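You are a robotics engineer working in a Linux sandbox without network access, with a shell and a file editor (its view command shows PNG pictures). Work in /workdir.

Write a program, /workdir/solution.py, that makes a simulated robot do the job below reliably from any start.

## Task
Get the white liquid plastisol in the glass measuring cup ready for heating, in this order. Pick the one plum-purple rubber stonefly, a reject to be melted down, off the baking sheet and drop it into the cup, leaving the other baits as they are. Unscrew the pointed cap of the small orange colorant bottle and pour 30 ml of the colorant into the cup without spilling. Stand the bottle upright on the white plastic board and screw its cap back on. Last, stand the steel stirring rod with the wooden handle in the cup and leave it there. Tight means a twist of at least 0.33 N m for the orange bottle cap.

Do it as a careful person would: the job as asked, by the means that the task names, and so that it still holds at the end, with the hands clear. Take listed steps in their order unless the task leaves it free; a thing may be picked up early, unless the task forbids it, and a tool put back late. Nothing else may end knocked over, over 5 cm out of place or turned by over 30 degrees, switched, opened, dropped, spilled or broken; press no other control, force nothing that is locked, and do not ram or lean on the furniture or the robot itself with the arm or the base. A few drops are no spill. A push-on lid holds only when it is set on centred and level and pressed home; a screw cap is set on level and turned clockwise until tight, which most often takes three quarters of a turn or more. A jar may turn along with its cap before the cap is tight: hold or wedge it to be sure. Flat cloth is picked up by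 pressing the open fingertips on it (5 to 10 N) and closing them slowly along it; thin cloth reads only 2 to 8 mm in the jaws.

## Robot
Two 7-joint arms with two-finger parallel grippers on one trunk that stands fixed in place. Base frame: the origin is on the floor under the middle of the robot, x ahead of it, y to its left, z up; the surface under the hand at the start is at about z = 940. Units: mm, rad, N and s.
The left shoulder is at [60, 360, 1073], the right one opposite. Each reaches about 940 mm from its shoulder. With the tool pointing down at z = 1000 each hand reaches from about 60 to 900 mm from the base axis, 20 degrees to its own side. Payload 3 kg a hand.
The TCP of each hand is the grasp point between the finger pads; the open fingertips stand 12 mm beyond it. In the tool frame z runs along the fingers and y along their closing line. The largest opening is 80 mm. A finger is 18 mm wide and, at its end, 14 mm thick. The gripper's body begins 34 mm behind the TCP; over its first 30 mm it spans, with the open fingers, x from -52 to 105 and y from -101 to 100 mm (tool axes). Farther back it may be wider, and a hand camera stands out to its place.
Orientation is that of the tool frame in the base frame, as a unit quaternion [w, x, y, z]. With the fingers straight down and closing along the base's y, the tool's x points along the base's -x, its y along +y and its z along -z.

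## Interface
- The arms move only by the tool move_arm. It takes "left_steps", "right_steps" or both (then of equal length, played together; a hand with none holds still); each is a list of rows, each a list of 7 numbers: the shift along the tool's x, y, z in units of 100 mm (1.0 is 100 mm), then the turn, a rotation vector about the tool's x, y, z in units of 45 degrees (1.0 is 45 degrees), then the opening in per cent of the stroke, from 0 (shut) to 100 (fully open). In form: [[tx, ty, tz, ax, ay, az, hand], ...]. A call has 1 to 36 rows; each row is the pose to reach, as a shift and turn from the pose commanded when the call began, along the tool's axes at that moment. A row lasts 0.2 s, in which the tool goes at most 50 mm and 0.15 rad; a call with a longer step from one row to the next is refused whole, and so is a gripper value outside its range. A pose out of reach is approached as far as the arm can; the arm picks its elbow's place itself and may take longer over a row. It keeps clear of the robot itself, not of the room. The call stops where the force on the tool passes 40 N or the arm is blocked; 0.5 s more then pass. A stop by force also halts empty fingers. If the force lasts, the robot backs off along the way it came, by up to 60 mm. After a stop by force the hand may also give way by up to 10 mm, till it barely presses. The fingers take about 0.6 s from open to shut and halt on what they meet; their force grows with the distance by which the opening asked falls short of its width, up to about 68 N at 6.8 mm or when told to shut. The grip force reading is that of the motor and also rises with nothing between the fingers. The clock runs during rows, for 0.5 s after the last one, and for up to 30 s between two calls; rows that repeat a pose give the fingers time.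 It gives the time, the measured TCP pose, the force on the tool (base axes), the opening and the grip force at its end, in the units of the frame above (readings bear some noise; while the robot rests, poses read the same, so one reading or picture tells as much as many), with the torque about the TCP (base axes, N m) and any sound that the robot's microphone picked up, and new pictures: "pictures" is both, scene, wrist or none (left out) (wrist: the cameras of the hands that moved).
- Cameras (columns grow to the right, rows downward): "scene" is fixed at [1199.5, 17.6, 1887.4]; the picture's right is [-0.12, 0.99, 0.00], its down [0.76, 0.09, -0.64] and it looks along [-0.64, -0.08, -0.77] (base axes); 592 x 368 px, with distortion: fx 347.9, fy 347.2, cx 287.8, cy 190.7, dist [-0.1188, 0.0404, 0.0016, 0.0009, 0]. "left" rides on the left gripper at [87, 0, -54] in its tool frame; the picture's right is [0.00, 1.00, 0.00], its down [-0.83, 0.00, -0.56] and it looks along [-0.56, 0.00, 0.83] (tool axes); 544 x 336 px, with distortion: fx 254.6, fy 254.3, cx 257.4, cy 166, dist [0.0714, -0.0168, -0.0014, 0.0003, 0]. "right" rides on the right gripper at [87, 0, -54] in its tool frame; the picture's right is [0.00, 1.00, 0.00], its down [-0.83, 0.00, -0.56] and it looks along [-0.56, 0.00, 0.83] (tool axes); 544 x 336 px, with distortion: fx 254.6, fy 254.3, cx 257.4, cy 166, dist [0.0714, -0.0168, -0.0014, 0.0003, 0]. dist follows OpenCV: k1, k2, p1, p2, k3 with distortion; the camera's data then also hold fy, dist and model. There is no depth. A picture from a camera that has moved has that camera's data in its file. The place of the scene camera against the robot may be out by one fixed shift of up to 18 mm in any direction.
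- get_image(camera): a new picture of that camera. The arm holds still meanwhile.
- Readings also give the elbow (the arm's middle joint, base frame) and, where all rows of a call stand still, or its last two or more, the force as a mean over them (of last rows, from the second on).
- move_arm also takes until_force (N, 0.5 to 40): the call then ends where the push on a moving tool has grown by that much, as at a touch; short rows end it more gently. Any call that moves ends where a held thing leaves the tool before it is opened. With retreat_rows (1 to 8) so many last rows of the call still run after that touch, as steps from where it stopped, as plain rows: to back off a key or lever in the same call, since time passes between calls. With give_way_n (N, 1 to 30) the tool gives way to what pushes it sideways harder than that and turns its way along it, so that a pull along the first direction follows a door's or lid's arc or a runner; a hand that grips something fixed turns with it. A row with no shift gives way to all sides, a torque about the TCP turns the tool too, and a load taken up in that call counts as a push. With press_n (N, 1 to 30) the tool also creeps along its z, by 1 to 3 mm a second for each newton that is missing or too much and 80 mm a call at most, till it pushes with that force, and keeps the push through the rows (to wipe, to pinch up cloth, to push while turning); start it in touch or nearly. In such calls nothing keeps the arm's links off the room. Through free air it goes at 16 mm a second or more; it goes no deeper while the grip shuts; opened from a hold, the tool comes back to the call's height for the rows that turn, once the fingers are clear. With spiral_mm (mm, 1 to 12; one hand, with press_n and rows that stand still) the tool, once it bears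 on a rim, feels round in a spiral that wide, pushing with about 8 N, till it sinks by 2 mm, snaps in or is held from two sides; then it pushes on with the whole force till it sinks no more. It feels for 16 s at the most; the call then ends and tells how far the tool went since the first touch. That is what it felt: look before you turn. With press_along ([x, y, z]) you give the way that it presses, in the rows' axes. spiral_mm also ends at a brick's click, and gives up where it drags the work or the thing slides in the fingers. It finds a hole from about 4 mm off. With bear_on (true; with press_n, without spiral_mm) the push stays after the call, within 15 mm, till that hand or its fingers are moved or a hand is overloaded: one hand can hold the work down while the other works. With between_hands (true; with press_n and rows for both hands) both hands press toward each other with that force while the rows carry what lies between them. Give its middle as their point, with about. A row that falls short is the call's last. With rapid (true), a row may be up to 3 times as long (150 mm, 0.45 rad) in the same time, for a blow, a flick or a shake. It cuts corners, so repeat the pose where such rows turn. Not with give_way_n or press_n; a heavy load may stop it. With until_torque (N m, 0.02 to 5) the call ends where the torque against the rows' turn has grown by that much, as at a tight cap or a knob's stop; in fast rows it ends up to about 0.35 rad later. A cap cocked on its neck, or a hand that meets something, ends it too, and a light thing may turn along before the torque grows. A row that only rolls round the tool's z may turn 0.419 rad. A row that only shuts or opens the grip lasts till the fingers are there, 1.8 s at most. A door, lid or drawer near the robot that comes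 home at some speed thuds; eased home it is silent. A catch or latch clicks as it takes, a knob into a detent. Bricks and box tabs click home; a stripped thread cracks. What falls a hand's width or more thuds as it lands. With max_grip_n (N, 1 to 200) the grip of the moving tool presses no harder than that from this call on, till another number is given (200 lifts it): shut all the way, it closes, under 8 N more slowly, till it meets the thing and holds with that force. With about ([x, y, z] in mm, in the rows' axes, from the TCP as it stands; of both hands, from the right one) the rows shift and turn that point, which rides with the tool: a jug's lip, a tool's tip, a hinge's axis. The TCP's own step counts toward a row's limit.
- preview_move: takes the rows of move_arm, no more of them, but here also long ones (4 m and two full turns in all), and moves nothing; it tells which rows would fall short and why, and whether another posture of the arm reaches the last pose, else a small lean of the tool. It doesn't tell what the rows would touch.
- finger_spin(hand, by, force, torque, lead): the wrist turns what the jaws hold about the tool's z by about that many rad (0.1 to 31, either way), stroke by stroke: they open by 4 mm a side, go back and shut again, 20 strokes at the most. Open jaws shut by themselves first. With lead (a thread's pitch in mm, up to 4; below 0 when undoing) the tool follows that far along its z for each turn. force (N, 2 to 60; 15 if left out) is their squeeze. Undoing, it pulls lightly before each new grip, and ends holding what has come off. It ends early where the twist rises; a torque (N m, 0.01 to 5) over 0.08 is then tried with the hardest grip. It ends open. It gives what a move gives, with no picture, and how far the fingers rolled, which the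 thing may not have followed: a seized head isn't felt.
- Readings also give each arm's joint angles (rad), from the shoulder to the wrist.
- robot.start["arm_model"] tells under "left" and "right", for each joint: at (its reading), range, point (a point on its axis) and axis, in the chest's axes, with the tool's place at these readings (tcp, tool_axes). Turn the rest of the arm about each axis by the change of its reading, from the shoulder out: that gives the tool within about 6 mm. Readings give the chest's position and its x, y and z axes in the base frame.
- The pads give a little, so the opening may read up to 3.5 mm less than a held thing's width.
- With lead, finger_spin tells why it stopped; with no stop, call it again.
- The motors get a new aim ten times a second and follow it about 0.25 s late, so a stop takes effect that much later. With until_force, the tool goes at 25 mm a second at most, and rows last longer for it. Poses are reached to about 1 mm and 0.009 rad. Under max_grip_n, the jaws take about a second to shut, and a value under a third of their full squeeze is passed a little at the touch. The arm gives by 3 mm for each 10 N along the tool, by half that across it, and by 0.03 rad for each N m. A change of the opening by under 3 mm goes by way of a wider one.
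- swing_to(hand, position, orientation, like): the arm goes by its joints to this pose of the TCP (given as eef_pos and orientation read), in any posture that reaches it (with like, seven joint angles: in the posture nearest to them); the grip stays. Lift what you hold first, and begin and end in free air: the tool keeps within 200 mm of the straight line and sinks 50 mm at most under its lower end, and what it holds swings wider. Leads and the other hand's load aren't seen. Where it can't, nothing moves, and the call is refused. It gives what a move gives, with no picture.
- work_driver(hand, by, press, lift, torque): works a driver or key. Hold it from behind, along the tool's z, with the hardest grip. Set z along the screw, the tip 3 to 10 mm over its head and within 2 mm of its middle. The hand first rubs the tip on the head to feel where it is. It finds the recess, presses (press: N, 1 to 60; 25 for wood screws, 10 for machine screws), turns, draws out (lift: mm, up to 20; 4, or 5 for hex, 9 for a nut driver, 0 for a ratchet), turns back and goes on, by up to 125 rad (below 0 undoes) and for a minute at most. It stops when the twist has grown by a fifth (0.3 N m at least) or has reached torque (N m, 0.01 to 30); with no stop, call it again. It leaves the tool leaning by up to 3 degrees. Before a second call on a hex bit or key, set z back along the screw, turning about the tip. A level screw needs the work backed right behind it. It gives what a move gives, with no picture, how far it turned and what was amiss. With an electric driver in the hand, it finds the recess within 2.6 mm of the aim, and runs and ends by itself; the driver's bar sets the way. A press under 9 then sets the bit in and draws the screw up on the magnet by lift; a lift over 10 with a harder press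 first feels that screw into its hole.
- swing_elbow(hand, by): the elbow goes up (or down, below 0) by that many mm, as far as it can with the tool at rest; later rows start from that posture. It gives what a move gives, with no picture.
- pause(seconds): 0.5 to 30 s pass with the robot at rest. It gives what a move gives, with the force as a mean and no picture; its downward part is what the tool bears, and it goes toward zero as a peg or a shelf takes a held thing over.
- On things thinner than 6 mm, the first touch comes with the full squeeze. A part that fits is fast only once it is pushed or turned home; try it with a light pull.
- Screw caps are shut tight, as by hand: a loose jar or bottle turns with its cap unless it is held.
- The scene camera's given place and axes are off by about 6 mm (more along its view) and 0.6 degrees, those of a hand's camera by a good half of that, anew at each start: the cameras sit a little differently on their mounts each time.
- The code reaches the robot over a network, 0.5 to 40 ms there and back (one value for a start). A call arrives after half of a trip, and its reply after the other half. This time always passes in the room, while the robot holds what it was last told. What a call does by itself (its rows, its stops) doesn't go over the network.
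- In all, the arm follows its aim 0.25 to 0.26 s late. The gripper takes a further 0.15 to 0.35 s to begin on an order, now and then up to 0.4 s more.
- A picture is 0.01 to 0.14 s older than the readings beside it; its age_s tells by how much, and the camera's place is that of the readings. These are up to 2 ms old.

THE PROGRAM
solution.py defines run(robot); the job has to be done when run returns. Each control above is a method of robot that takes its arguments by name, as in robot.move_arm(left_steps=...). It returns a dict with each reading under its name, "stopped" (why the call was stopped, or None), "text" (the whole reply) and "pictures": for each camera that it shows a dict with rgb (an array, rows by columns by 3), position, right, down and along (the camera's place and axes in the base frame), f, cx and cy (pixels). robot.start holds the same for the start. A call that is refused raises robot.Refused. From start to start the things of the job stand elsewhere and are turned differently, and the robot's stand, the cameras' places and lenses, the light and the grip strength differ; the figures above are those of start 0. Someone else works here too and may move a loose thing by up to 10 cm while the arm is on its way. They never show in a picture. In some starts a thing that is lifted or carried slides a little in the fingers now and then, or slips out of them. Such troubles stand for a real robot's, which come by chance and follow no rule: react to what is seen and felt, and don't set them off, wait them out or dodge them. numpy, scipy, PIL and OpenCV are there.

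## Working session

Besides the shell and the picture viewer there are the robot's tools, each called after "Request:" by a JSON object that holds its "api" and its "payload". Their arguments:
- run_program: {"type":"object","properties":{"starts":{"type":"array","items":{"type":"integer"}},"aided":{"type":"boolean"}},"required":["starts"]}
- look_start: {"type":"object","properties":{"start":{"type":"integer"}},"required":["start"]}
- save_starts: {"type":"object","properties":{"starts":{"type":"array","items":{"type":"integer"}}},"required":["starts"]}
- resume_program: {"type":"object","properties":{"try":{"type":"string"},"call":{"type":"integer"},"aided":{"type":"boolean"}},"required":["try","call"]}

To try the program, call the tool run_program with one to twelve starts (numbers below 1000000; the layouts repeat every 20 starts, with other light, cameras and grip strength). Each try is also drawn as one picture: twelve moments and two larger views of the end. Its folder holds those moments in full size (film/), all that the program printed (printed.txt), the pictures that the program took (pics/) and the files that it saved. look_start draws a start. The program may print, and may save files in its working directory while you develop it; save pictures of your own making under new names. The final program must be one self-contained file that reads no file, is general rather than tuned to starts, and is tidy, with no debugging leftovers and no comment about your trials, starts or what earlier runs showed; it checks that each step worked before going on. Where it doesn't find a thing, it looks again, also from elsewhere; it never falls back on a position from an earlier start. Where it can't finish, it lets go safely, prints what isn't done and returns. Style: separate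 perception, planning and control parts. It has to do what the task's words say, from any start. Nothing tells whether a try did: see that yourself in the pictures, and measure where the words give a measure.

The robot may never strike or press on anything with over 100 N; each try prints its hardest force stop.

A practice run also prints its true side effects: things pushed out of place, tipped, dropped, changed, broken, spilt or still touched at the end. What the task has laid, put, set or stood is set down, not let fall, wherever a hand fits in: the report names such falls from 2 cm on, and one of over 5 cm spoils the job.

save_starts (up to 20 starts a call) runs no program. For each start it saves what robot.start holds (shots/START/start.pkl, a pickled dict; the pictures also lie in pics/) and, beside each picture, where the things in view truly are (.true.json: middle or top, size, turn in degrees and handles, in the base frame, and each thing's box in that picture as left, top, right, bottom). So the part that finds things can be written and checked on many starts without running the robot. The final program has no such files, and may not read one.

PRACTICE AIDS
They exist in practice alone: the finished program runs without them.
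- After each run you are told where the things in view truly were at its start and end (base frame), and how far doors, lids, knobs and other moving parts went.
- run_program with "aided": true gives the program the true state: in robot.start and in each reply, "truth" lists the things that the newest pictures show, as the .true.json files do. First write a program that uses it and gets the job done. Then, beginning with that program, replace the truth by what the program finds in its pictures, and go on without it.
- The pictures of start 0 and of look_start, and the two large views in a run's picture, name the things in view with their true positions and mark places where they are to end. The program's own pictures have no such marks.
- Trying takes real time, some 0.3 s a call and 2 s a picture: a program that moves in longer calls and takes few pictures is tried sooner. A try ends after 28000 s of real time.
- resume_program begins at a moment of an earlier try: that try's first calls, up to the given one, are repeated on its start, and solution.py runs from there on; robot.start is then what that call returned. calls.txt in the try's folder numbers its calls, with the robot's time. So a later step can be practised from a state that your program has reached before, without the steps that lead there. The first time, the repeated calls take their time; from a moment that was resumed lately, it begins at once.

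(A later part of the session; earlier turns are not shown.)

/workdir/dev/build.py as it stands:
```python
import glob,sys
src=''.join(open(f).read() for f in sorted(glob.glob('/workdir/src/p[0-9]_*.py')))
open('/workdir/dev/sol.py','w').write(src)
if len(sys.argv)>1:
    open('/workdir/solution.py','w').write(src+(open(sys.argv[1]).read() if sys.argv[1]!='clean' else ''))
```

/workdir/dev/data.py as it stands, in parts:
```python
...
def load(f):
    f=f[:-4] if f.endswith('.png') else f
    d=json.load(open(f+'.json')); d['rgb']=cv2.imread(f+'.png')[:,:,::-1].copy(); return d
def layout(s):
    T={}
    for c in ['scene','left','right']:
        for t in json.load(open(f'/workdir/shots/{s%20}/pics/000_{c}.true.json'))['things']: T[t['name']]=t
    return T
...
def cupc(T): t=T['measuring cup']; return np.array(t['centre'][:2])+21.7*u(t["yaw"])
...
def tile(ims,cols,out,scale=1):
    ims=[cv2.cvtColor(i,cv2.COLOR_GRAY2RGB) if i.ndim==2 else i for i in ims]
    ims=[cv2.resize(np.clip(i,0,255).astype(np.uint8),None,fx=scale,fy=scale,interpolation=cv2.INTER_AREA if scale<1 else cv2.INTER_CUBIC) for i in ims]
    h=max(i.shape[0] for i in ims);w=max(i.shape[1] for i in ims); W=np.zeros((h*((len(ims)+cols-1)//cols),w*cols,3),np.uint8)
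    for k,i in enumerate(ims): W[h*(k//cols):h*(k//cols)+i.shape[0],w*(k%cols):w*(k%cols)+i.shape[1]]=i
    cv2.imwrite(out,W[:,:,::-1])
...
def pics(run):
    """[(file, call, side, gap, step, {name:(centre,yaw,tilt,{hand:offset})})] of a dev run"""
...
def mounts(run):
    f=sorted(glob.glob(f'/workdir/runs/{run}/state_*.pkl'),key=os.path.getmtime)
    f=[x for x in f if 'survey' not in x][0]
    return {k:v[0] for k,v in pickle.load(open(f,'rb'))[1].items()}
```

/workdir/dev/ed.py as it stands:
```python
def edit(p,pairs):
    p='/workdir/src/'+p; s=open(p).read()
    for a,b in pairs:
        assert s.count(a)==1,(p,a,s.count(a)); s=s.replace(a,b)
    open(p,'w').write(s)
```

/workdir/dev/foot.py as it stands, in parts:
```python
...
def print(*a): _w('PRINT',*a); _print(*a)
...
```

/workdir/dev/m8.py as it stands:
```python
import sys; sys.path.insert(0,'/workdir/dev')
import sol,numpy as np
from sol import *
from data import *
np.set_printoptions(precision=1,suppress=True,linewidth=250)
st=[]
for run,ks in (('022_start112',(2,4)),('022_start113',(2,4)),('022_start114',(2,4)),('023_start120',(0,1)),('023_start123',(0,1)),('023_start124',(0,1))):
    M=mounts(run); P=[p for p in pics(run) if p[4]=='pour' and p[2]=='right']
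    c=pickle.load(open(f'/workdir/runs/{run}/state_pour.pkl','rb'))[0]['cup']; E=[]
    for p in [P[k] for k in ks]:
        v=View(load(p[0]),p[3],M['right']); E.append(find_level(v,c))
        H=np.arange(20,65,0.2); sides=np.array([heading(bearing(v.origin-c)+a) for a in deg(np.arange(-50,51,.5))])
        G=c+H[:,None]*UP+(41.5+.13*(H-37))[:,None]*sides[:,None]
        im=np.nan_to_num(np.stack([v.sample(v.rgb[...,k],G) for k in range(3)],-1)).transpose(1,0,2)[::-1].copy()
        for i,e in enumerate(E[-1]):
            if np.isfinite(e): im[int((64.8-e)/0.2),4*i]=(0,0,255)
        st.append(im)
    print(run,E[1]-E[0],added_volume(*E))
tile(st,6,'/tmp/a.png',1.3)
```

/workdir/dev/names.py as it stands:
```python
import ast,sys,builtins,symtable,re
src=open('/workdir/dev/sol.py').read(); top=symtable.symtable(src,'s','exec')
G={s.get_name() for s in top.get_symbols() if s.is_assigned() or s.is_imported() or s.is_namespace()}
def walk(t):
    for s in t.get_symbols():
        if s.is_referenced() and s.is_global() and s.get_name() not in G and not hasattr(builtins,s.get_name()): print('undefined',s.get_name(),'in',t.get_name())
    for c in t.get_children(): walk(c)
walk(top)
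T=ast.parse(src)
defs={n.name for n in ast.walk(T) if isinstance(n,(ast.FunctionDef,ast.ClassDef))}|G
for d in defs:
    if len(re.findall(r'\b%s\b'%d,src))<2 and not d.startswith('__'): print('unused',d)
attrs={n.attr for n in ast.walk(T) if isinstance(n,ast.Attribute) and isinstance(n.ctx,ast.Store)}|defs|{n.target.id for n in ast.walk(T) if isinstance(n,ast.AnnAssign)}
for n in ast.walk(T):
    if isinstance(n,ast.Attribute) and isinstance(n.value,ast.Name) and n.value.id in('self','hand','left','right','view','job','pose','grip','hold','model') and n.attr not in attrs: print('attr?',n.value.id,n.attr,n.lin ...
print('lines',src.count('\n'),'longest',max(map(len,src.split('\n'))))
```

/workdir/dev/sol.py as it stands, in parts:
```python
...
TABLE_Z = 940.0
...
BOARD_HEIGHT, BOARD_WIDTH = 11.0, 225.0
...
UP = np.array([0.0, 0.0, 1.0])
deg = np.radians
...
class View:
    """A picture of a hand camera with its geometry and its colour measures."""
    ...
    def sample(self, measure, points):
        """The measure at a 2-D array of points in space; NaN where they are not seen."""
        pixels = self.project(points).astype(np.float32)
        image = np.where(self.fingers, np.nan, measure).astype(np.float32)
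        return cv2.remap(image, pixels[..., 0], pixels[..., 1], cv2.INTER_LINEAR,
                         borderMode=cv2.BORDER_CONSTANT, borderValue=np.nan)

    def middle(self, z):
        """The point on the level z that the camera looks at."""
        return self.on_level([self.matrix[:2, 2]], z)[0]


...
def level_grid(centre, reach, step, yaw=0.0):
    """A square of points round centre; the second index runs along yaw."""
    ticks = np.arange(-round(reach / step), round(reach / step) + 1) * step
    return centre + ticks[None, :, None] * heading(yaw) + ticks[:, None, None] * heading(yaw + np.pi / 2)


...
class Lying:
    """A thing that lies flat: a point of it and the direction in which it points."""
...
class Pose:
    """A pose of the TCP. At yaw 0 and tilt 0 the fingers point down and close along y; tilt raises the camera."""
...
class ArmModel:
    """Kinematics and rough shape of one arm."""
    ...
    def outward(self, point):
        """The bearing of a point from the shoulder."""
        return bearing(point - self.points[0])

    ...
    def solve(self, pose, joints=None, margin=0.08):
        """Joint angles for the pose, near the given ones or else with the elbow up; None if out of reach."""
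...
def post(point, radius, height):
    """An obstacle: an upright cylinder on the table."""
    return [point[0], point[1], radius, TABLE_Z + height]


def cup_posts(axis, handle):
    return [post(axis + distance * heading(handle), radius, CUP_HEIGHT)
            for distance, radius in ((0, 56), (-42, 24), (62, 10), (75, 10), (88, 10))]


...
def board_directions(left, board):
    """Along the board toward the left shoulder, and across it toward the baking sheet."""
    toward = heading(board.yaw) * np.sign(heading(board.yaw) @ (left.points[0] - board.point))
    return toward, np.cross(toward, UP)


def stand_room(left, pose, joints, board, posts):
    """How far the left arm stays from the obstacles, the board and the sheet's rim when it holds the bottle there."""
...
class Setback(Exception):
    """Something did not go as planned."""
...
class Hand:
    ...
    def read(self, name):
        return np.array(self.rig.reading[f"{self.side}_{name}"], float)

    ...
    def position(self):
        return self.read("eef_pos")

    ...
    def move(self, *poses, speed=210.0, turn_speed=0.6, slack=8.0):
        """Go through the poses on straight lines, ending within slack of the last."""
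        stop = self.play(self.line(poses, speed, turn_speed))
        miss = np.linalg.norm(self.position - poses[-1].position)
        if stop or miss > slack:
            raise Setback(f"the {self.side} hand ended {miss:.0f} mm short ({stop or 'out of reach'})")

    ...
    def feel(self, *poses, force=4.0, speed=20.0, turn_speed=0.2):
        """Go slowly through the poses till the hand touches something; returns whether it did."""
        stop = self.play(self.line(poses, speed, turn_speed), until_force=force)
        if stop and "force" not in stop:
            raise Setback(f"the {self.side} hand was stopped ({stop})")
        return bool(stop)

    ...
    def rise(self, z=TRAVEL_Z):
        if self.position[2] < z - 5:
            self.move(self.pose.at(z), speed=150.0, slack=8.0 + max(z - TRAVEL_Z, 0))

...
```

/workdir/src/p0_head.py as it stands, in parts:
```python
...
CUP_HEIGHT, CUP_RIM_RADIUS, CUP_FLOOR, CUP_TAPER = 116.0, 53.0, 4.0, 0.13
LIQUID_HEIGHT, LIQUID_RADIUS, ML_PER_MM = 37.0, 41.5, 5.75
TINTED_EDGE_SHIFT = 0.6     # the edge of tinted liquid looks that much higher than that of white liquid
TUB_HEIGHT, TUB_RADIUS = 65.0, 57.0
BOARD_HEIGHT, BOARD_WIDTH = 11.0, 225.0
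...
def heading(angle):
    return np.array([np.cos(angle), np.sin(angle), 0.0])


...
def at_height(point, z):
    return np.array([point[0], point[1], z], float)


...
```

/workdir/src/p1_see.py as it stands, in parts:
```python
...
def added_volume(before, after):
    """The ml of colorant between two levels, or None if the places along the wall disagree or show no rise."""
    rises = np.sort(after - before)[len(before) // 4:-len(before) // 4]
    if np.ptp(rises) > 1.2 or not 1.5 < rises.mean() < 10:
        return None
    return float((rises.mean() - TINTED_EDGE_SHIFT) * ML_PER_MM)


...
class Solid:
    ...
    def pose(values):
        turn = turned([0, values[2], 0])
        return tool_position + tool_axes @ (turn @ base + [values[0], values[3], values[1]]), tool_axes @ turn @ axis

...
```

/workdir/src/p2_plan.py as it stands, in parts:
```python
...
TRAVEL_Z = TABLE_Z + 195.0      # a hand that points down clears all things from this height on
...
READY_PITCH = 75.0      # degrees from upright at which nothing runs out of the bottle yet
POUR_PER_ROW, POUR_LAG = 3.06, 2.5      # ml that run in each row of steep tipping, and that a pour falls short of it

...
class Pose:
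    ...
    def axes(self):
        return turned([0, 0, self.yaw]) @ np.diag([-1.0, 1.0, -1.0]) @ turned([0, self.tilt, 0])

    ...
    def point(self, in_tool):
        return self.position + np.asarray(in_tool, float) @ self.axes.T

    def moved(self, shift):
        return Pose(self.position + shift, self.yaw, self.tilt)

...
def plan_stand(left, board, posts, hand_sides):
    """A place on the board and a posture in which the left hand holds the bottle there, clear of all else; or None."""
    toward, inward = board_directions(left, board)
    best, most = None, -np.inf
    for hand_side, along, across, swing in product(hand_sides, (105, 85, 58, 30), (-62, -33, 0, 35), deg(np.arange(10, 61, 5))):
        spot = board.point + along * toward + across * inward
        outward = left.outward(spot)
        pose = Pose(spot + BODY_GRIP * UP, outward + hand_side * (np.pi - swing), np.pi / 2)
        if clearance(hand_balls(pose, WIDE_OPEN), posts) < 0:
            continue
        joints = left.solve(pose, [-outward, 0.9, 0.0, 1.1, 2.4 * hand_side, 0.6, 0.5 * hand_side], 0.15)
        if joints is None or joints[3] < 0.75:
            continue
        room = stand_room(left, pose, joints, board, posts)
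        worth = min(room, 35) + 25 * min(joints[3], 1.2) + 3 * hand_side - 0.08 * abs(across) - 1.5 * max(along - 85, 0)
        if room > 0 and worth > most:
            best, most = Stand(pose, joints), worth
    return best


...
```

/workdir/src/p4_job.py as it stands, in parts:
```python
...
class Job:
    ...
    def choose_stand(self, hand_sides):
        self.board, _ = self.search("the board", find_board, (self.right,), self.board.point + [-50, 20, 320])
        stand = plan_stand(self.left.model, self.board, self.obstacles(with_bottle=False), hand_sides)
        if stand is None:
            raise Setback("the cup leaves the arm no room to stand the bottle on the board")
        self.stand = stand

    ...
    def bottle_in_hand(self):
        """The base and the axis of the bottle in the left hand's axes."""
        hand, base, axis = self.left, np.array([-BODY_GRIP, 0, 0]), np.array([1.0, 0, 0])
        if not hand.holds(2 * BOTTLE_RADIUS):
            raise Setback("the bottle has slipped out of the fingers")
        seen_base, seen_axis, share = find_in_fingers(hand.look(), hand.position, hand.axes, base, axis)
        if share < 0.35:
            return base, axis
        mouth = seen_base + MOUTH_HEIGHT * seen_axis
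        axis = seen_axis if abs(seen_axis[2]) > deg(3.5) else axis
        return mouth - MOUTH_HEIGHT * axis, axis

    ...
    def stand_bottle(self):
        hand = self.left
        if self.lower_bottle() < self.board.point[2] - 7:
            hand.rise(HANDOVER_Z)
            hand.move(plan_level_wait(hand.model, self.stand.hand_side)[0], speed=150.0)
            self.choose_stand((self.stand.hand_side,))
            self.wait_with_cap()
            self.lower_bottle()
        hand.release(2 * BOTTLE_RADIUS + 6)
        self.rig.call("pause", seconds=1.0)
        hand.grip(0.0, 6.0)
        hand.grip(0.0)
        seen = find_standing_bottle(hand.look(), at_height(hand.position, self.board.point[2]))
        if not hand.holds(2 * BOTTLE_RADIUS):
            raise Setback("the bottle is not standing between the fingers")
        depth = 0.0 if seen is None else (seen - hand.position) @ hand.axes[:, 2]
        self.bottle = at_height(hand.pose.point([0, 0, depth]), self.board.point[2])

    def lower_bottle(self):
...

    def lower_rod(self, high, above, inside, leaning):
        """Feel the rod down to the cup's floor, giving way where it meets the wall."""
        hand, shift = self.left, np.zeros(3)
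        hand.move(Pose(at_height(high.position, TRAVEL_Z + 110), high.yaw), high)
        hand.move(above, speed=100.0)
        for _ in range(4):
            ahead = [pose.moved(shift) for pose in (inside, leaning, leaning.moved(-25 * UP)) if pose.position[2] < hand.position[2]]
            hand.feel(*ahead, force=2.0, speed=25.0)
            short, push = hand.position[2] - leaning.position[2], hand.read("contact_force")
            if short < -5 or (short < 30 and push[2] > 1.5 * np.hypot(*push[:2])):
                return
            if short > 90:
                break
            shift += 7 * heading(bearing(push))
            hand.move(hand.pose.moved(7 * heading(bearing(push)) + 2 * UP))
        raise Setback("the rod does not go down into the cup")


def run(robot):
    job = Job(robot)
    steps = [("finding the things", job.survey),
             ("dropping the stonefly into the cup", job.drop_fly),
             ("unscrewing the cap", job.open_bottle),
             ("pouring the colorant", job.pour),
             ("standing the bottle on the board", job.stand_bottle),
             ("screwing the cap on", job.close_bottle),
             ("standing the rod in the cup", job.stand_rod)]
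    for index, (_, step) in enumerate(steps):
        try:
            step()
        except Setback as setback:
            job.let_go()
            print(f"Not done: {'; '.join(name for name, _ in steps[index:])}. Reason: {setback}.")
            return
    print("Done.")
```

```bash
cd /workdir && for s in 120 123 124; do grep -B2 -A1 pause runs/023_start$s/calls.txt | head -4 | tr '\n' ';'; echo; done; grep -h "find_board" runs/023*/log.txt; cat > dev/m9.py <<'E'
import sys; sys.path.insert(0,'/workdir/dev')
import sol,numpy as np,time
from sol import *
from data import *
np.set_printoptions(precision=2,suppress=True,linewidth=200)
for s in (3,12):
    st=pickle.load(open(f'/workdir/shots/{s}/start.pkl','rb')); T=layout(s)
    L=ArmModel(st,'left')
    cup=np.r_[cupc(T),940]; h=np.radians(T['measuring cup']['yaw'])+np.pi
    posts=cup_posts(cup,h)+[post([738,55],57,65)]
    board=Lying(np.array([778,-297,951.]),deg(-45)); tw,iw=board_directions(L,board)
    for hs in (1,-1):
      print(s,hs,cup,L.points[0])
      for along in (105,85,58,30,0,-30):
        row=[]
        for across in (-70,-62,-33,0,35,65):
            best=(-99,0,0)
            for swing in range(0,91,5):
                spot=board.point+along*tw+across*iw; o=L.outward(spot); pose=Pose(spot+57*UP,o+hs*(np.pi-deg(swing)),np.pi/2)
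                j=L.solve(pose,[-o,0.9,0,1.1,2.4*hs,0.6,0.5*hs],0.15)
                if j is None or j[3]<0.6: continue
                best=max(best,(round(stand_room(L,pose,j,board,posts)),swing,round(float(j[3]),1)))
            row.append(best)
        print('  ',along,row)
E
OMP_NUM_THREADS=1 python3 dev/m9.py
```

```text
89 187.6 s get_image;90 191.7 s move_arm;91 194.2 s pause;92 194.2 s get_image;
93 190.0 s get_image;94 194.1 s move_arm;95 196.6 s pause;96 196.7 s get_image;
89 185.8 s get_image;90 189.8 s move_arm;91 192.3 s pause;92 192.3 s get_image;
[19 30s 58]   find_board Lying(point=array([ 776.76, -298.23,  951.  ]), yaw=np.float64(2.356194490192345))
[49 78s 155]   find_board Lying(point=array([ 777.14, -290.13,  951.  ]), yaw=np.float64(2.356194490192345))
[19 31s 54]   find_board Lying(point=array([ 776.72, -297.72,  951.  ]), yaw=np.float64(2.356194490192345))
[50 77s 149]   find_board Lying(point=array([ 776.34, -290.01,  951.  ]), yaw=np.float64(2.356194490192345))
[19 30s 51]   find_board Lying(point=array([ 778.09, -297.19,  951.  ]), yaw=np.float64(2.356194490192345))
[50 76s 146]   find_board Lying(point=array([ 777.57, -289.17,  951.  ]), yaw=np.float64(2.356194490192345))
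3 1 [531.76  18.38 940.  ] [  60.1  359.9 1072.9]
   105 [(-18, 60, 0.8), (-15, 60, 0.8), (-32, 50, 1.1), (-32, 25, 1.3), (-25, 35, 1.2), (-22, 25, 1.3)]
   85 [(-11, 15, 1.2), (-17, 15, 1.2), (-26, 50, 0.9), (-25, 20, 1.2), (-24, 15, 1.1), (-25, 15, 1.1)]
   58 [(10, 10, 0.9), (4, 10, 0.9), (-15, 30, 0.9), (-19, 20, 0.9), (-17, 15, 0.9), (-17, 10, 0.8)]
   30 [(-99, 0, 0), (-99, 0, 0), (-99, 0, 0), (-99, 0, 0), (-99, 0, 0), (-99, 0, 0)]
   0 [(-99, 0, 0), (-99, 0, 0), (-99, 0, 0), (-99, 0, 0), (-99, 0, 0), (-99, 0, 0)]
   -30 [(-99, 0, 0), (-99, 0, 0), (-99, 0, 0), (-99, 0, 0), (-99, 0, 0), (-99, 0, 0)]
3 -1 [531.76  18.38 940.  ] [  60.1  359.9 1072.9]
   105 [(7, 30, 1.3), (6, 35, 1.3), (2, 35, 1.3), (-3, 40, 1.2), (-12, 45, 1.1), (-21, 50, 1.0)]
   85 [(8, 30, 1.1), (4, 30, 1.1), (-1, 35, 1.1), (-11, 40, 1.1), (-18, 40, 1.0), (-22, 45, 0.9)]
   58 [(-6, 30, 0.9), (-5, 30, 0.9), (-12, 30, 0.9), (-16, 35, 0.9), (-19, 10, 0.8), (-11, 10, 0.8)]
   30 [(-99, 0, 0), (-99, 0, 0), (-99, 0, 0), (-99, 0, 0), (-99, 0, 0), (-99, 0, 0)]
   0 [(-99, 0, 0), (-99, 0, 0), (-99, 0, 0), (-99, 0, 0), (-99, 0, 0), (-99, 0, 0)]
   -30 [(-99, 0, 0), (-99, 0, 0), (-99, 0, 0), (-99, 0, 0), (-99, 0, 0), (-99, 0, 0)]
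12 1 [512.38 102.76 940.  ] [  60.1  360.  1073. ]
   105 [(47, 15, 1.3), (47, 15, 1.3), (43, 15, 1.3), (22, 15, 1.3), (12, 15, 1.3), (0, 15, 1.3)]
   85 [(46, 15, 1.2), (47, 15, 1.2), (43, 15, 1.2), (22, 15, 1.1), (12, 15, 1.1), (0, 15, 1.1)]
   58 [(47, 10, 0.9), (47, 10, 0.9), (47, 10, 0.9), (28, 10, 0.9), (13, 10, 0.8), (11, 10, 0.8)]
   30 [(-99, 0, 0), (-99, 0, 0), (-99, 0, 0), (-99, 0, 0), (-99, 0, 0), (-99, 0, 0)]
   0 [(-99, 0, 0), (-99, 0, 0), (-99, 0, 0), (-99, 0, 0), (-99, 0, 0), (-99, 0, 0)]
   -30 [(-99, 0, 0), (-99, 0, 0), (-99, 0, 0), (-99, 0, 0), (-99, 0, 0), (-99, 0, 0)]
12 -1 [512.38 102.76 940.  ] [  60.1  360.  1073. ]
   105 [(42, 15, 1.3), (38, 20, 1.3), (26, 25, 1.3), (18, 25, 1.3), (7, 30, 1.3), (2, 35, 1.2)]
   85 [(43, 15, 1.2), (40, 15, 1.2), (28, 15, 1.2), (18, 15, 1.1), (7, 30, 1.1), (-2, 15, 1.1)]
   58 [(42, 10, 0.9), (39, 10, 0.9), (28, 10, 0.9), (17, 10, 0.9), (6, 10, 0.8), (-1, 10, 0.8)]
   30 [(-99, 0, 0), (-99, 0, 0), (-99, 0, 0), (-99, 0, 0), (-99, 0, 0), (-99, 0, 0)]
   0 [(-99, 0, 0), (-99, 0, 0), (-99, 0, 0), (-99, 0, 0), (-99, 0, 0), (-99, 0, 0)]
   -30 [(-99, 0, 0), (-99, 0, 0), (-99, 0, 0), (-99, 0, 0), (-99, 0, 0), (-99, 0, 0)]
```

```bash
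cd /workdir && cat > dev/m10.py <<'E'
import sys; sys.path.insert(0,'/workdir/dev')
import sol,numpy as np,time
from sol import *
from data import *
np.set_printoptions(precision=1,suppress=True,linewidth=200)
ims=[]
for run in ['023_start120','023_start123','021_start104','021_start106','021_start107','021_start115','021_start117']:
    M=mounts(run); P=pics(run); out=[run]
    for p in [P[2],[p for p in P if p[4]=='open_bottle'][0]]:
        view=View(load(p[0]),p[3],M['right']); step=2.
        grid = level_grid(view.middle(TABLE_Z + BOARD_HEIGHT), 450.0, step)
        white = view.sample(view.white, grid)
        bright = (white > np.nanpercentile(white, 96) - 0.35) & (view.sample(view.saturation, grid) < 0.2)
        labels, count = ndimage.label(ndimage.binary_opening(bright, iterations=3))
        for label in range(1, count + 1):
            points = grid[labels == label][:, :2].astype(np.float32)
            centre, sides, angle = cv2.minAreaRect(points)
            if len(points)*4>50000: out+=['|',np.array(centre)-[778,-297],points.mean(0)-[778,-297],np.array(sides),len(points)*4]
        if len(ims)<4: ims+=[view.rgb]
    print(*out)
tile(ims,2,'/tmp/a.png')
E
OMP_NUM_THREADS=1 python3 dev/m10.py
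```

```text
023_start120 | [ 3.6 -4.3] [-1.2 -1.2] [223.4 346.5] 63932 | [-1.7  0.4] [-0.9  6.9] [223.4 355. ] 60088
023_start123 | [-0.8 -1. ] [-1.3 -0.7] [223.4 355. ] 64600 | [-2.   0.5] [-1.7  7. ] [223.4 355. ] 60064
021_start104 | [-1.2 -0.8] [-1.5 -1.1] [223.4 357.8] 64664 | [-2.5  0.6] [-1.9  6.7] [223.4 355. ] 59860
021_start106 | [-31.6  30.1] [-31.7  32.4] [224.9 349.3] 63716 | [-36.8  35.4] [-37.4  44.3] [224.9 356.4] 59292
021_start107 | [ 0.1 71.7] [-1.3 71.9] [223.4 355. ] 64140 | [-0.  71.8] [-1.6 84.4] [223.4 350.7] 58304
021_start115 | [ 0.2 69. ] [-0.2 69.8] [224.9 356.4] 64252 | [ 0.8 69.1] [-1.3 79.5] [223.4 355. ] 58452
021_start117 | [-32.3  30.5] [-32.5  33.4] [223.4 345.1] 63748 | [-37.2  37. ] [-38.2  46.2] [224.9 357.8] 59376
```

View /tmp/a.png

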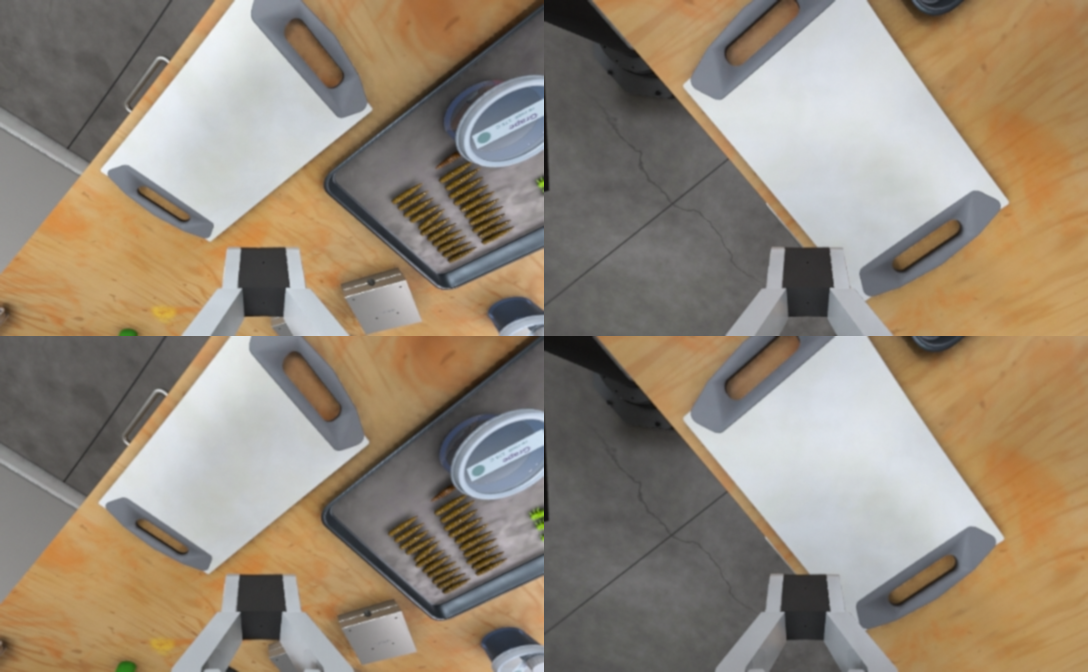

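```bash
cd /workdir && python3 - <<'E'
import sys; sys.path.insert(0,'/workdir/dev')
from ed import edit
edit('p0_head.py',[("37.0, 41.5, 5.75\nTINTED_EDGE_SHIFT = 0.6     # the edge of tinted liquid looks that much higher than that of white liquid\n","37.0, 41.5, 5.6\n")])
edit('p1_see.py',[('''    """The ml of colorant between two levels, or None if the places along the wall disagree or show no rise."""
    rises = np.sort(after - before)[len(before) // 4:-len(before) // 4]
    if np.ptp(rises) > 1.2 or not 1.5 < rises.mean() < 10:
        return None
    return float((rises.mean() - TINTED_EDGE_SHIFT) * ML_PER_MM)
''','''    """The ml between two levels, or None. A scale mark on the edge lifts it, so the lowest rise that many places share counts."""
    rises = np.sort(after - before)
    shared = rises[7:-7][(rises[14:] - rises[:-14] < 0.45) & (rises[7:-7] > 1.5)]
    return float(rises[np.abs(rises - shared[0]) < 0.65].mean() * ML_PER_MM) if len(shared) else None
''')])
edit('p2_plan.py',[("POUR_PER_ROW, POUR_LAG = 3.06, 2.5 ","POUR_PER_ROW, POUR_LAG = 2.93, 2.5 "),
("(105, 85, 58, 30), (-62, -33","(100, 85, 58, 30), (-68, -35"),("- 1.5 * max(along - 85, 0)","- 0.3 * max(along - 85, 0)")])
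edit('p4_job.py',[("[-50, 20, 320])","[-60, 10, 400])"),("deg(3.5)","deg(7)"),
('''        depth = 0.0 if seen is None else (seen - hand.position) @ hand.axes[:, 2]
        self.bottle = at_height(hand.pose.point([0, 0, depth]), self.board.point[2])
''','''        along_pads = heading(hand.pose.yaw)
        depth = 0.0 if seen is None else (seen - hand.position) @ along_pads
        self.bottle = at_height(hand.position + depth * along_pads, self.board.point[2])
'''),
])
s=open('/workdir/src/p4_job.py').read()
i=s.index('    def lower_rod('); j=s.index('def run(robot)')
s=s[:i]+'''    def lower_rod(self, high, above, inside, leaning):
        """Feel the rod down to the cup's floor; if its shaft meets the rim first, slide it on along its length."""
        hand = self.left
        hand.move(Pose(at_height(high.position, TRAVEL_Z + 110), high.yaw), high)
        hand.move(above, speed=100.0)
        hand.feel(inside, leaning, leaning.moved(-25 * UP), force=2.0, speed=25.0)
        if -6 < hand.position[2] - leaning.position[2] < 40:
            hand.feel(hand.pose.moved(25 * (0.5 * heading(leaning.yaw) - UP)), force=2.5, speed=15.0)
        if hand.position[2] > leaning.position[2] + 12:
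            raise Setback("the rod does not go down into the cup")


'''+s[j:]
open('/workdir/src/p4_job.py','w').write(s)
E
python3 dev/build.py dev/foot.py && python3 dev/names.py | grep -v STEP | grep -v MARGIN; python3 dev/m8.py | sed 's/\[.*\]//'; OMP_NUM_THREADS=1 python3 dev/m6.py | cut -c1-40
```

```text
lines 1599 longest 132
022_start112  24.08000000000035
022_start113  30.06000000000042
022_start114  30.641739130435216
023_start120  27.747096774193952
023_start123  26.08666666666704
023_start124  30.153846153846583
{'name': 'white board', 'top': [778.0, -
0 (1, 58, 0, 28, np.float64(0.86)) [(-42
1 (1, 30, -35, 36, np.float64(1.12)) [(-
2 (1, 85, -35, 45, np.float64(1.48)) [(-
3 (1, 58, -68, 9, np.float64(0.87)) [(-4
4 (1, 85, -35, 36, np.float64(1.16)) [No
5 (1, 58, -35, 44, np.float64(1.32)) [(-
6 (1, 85, -35, 45, np.float64(1.48)) [No
7 (1, 58, -35, 41, np.float64(1.31)) [(-
8 (1, 30, -35, 29, np.float64(1.12)) [(-
9 (1, 30, -35, 47, np.float64(1.44)) [(-
10 (1, 85, -35, 36, np.float64(1.16)) [N
11 (1, 85, -35, 44, np.float64(1.48)) [N
12 (1, 30, -68, 20, np.float64(1.4)) [(-
13 (1, 85, -35, 48, np.float64(1.47)) [(
14 (1, 58, -35, 36, np.float64(1.59)) [(
15 (1, 30, -35, 42, np.float64(1.11)) [(
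16 (1, 58, -35, 43, np.float64(1.32)) [(
17 (1, 30, -35, 36, np.float64(1.12)) [(
18 (1, 58, -68, 22, np.float64(0.92)) [(
19 (1, 58, -35, 44, np.float64(1.32)) [N
```

```bash
cd /workdir && sed -i 's/(rises\[7:-7\] > 1.5)/(rises[7:-7] > 2.5)/' src/p1_see.py && python3 dev/build.py dev/foot.py && python3 -c "import ast;ast.parse(open('solution.py').read())" && cat dev/conf.py
```

```text
_WEIGH=4
```

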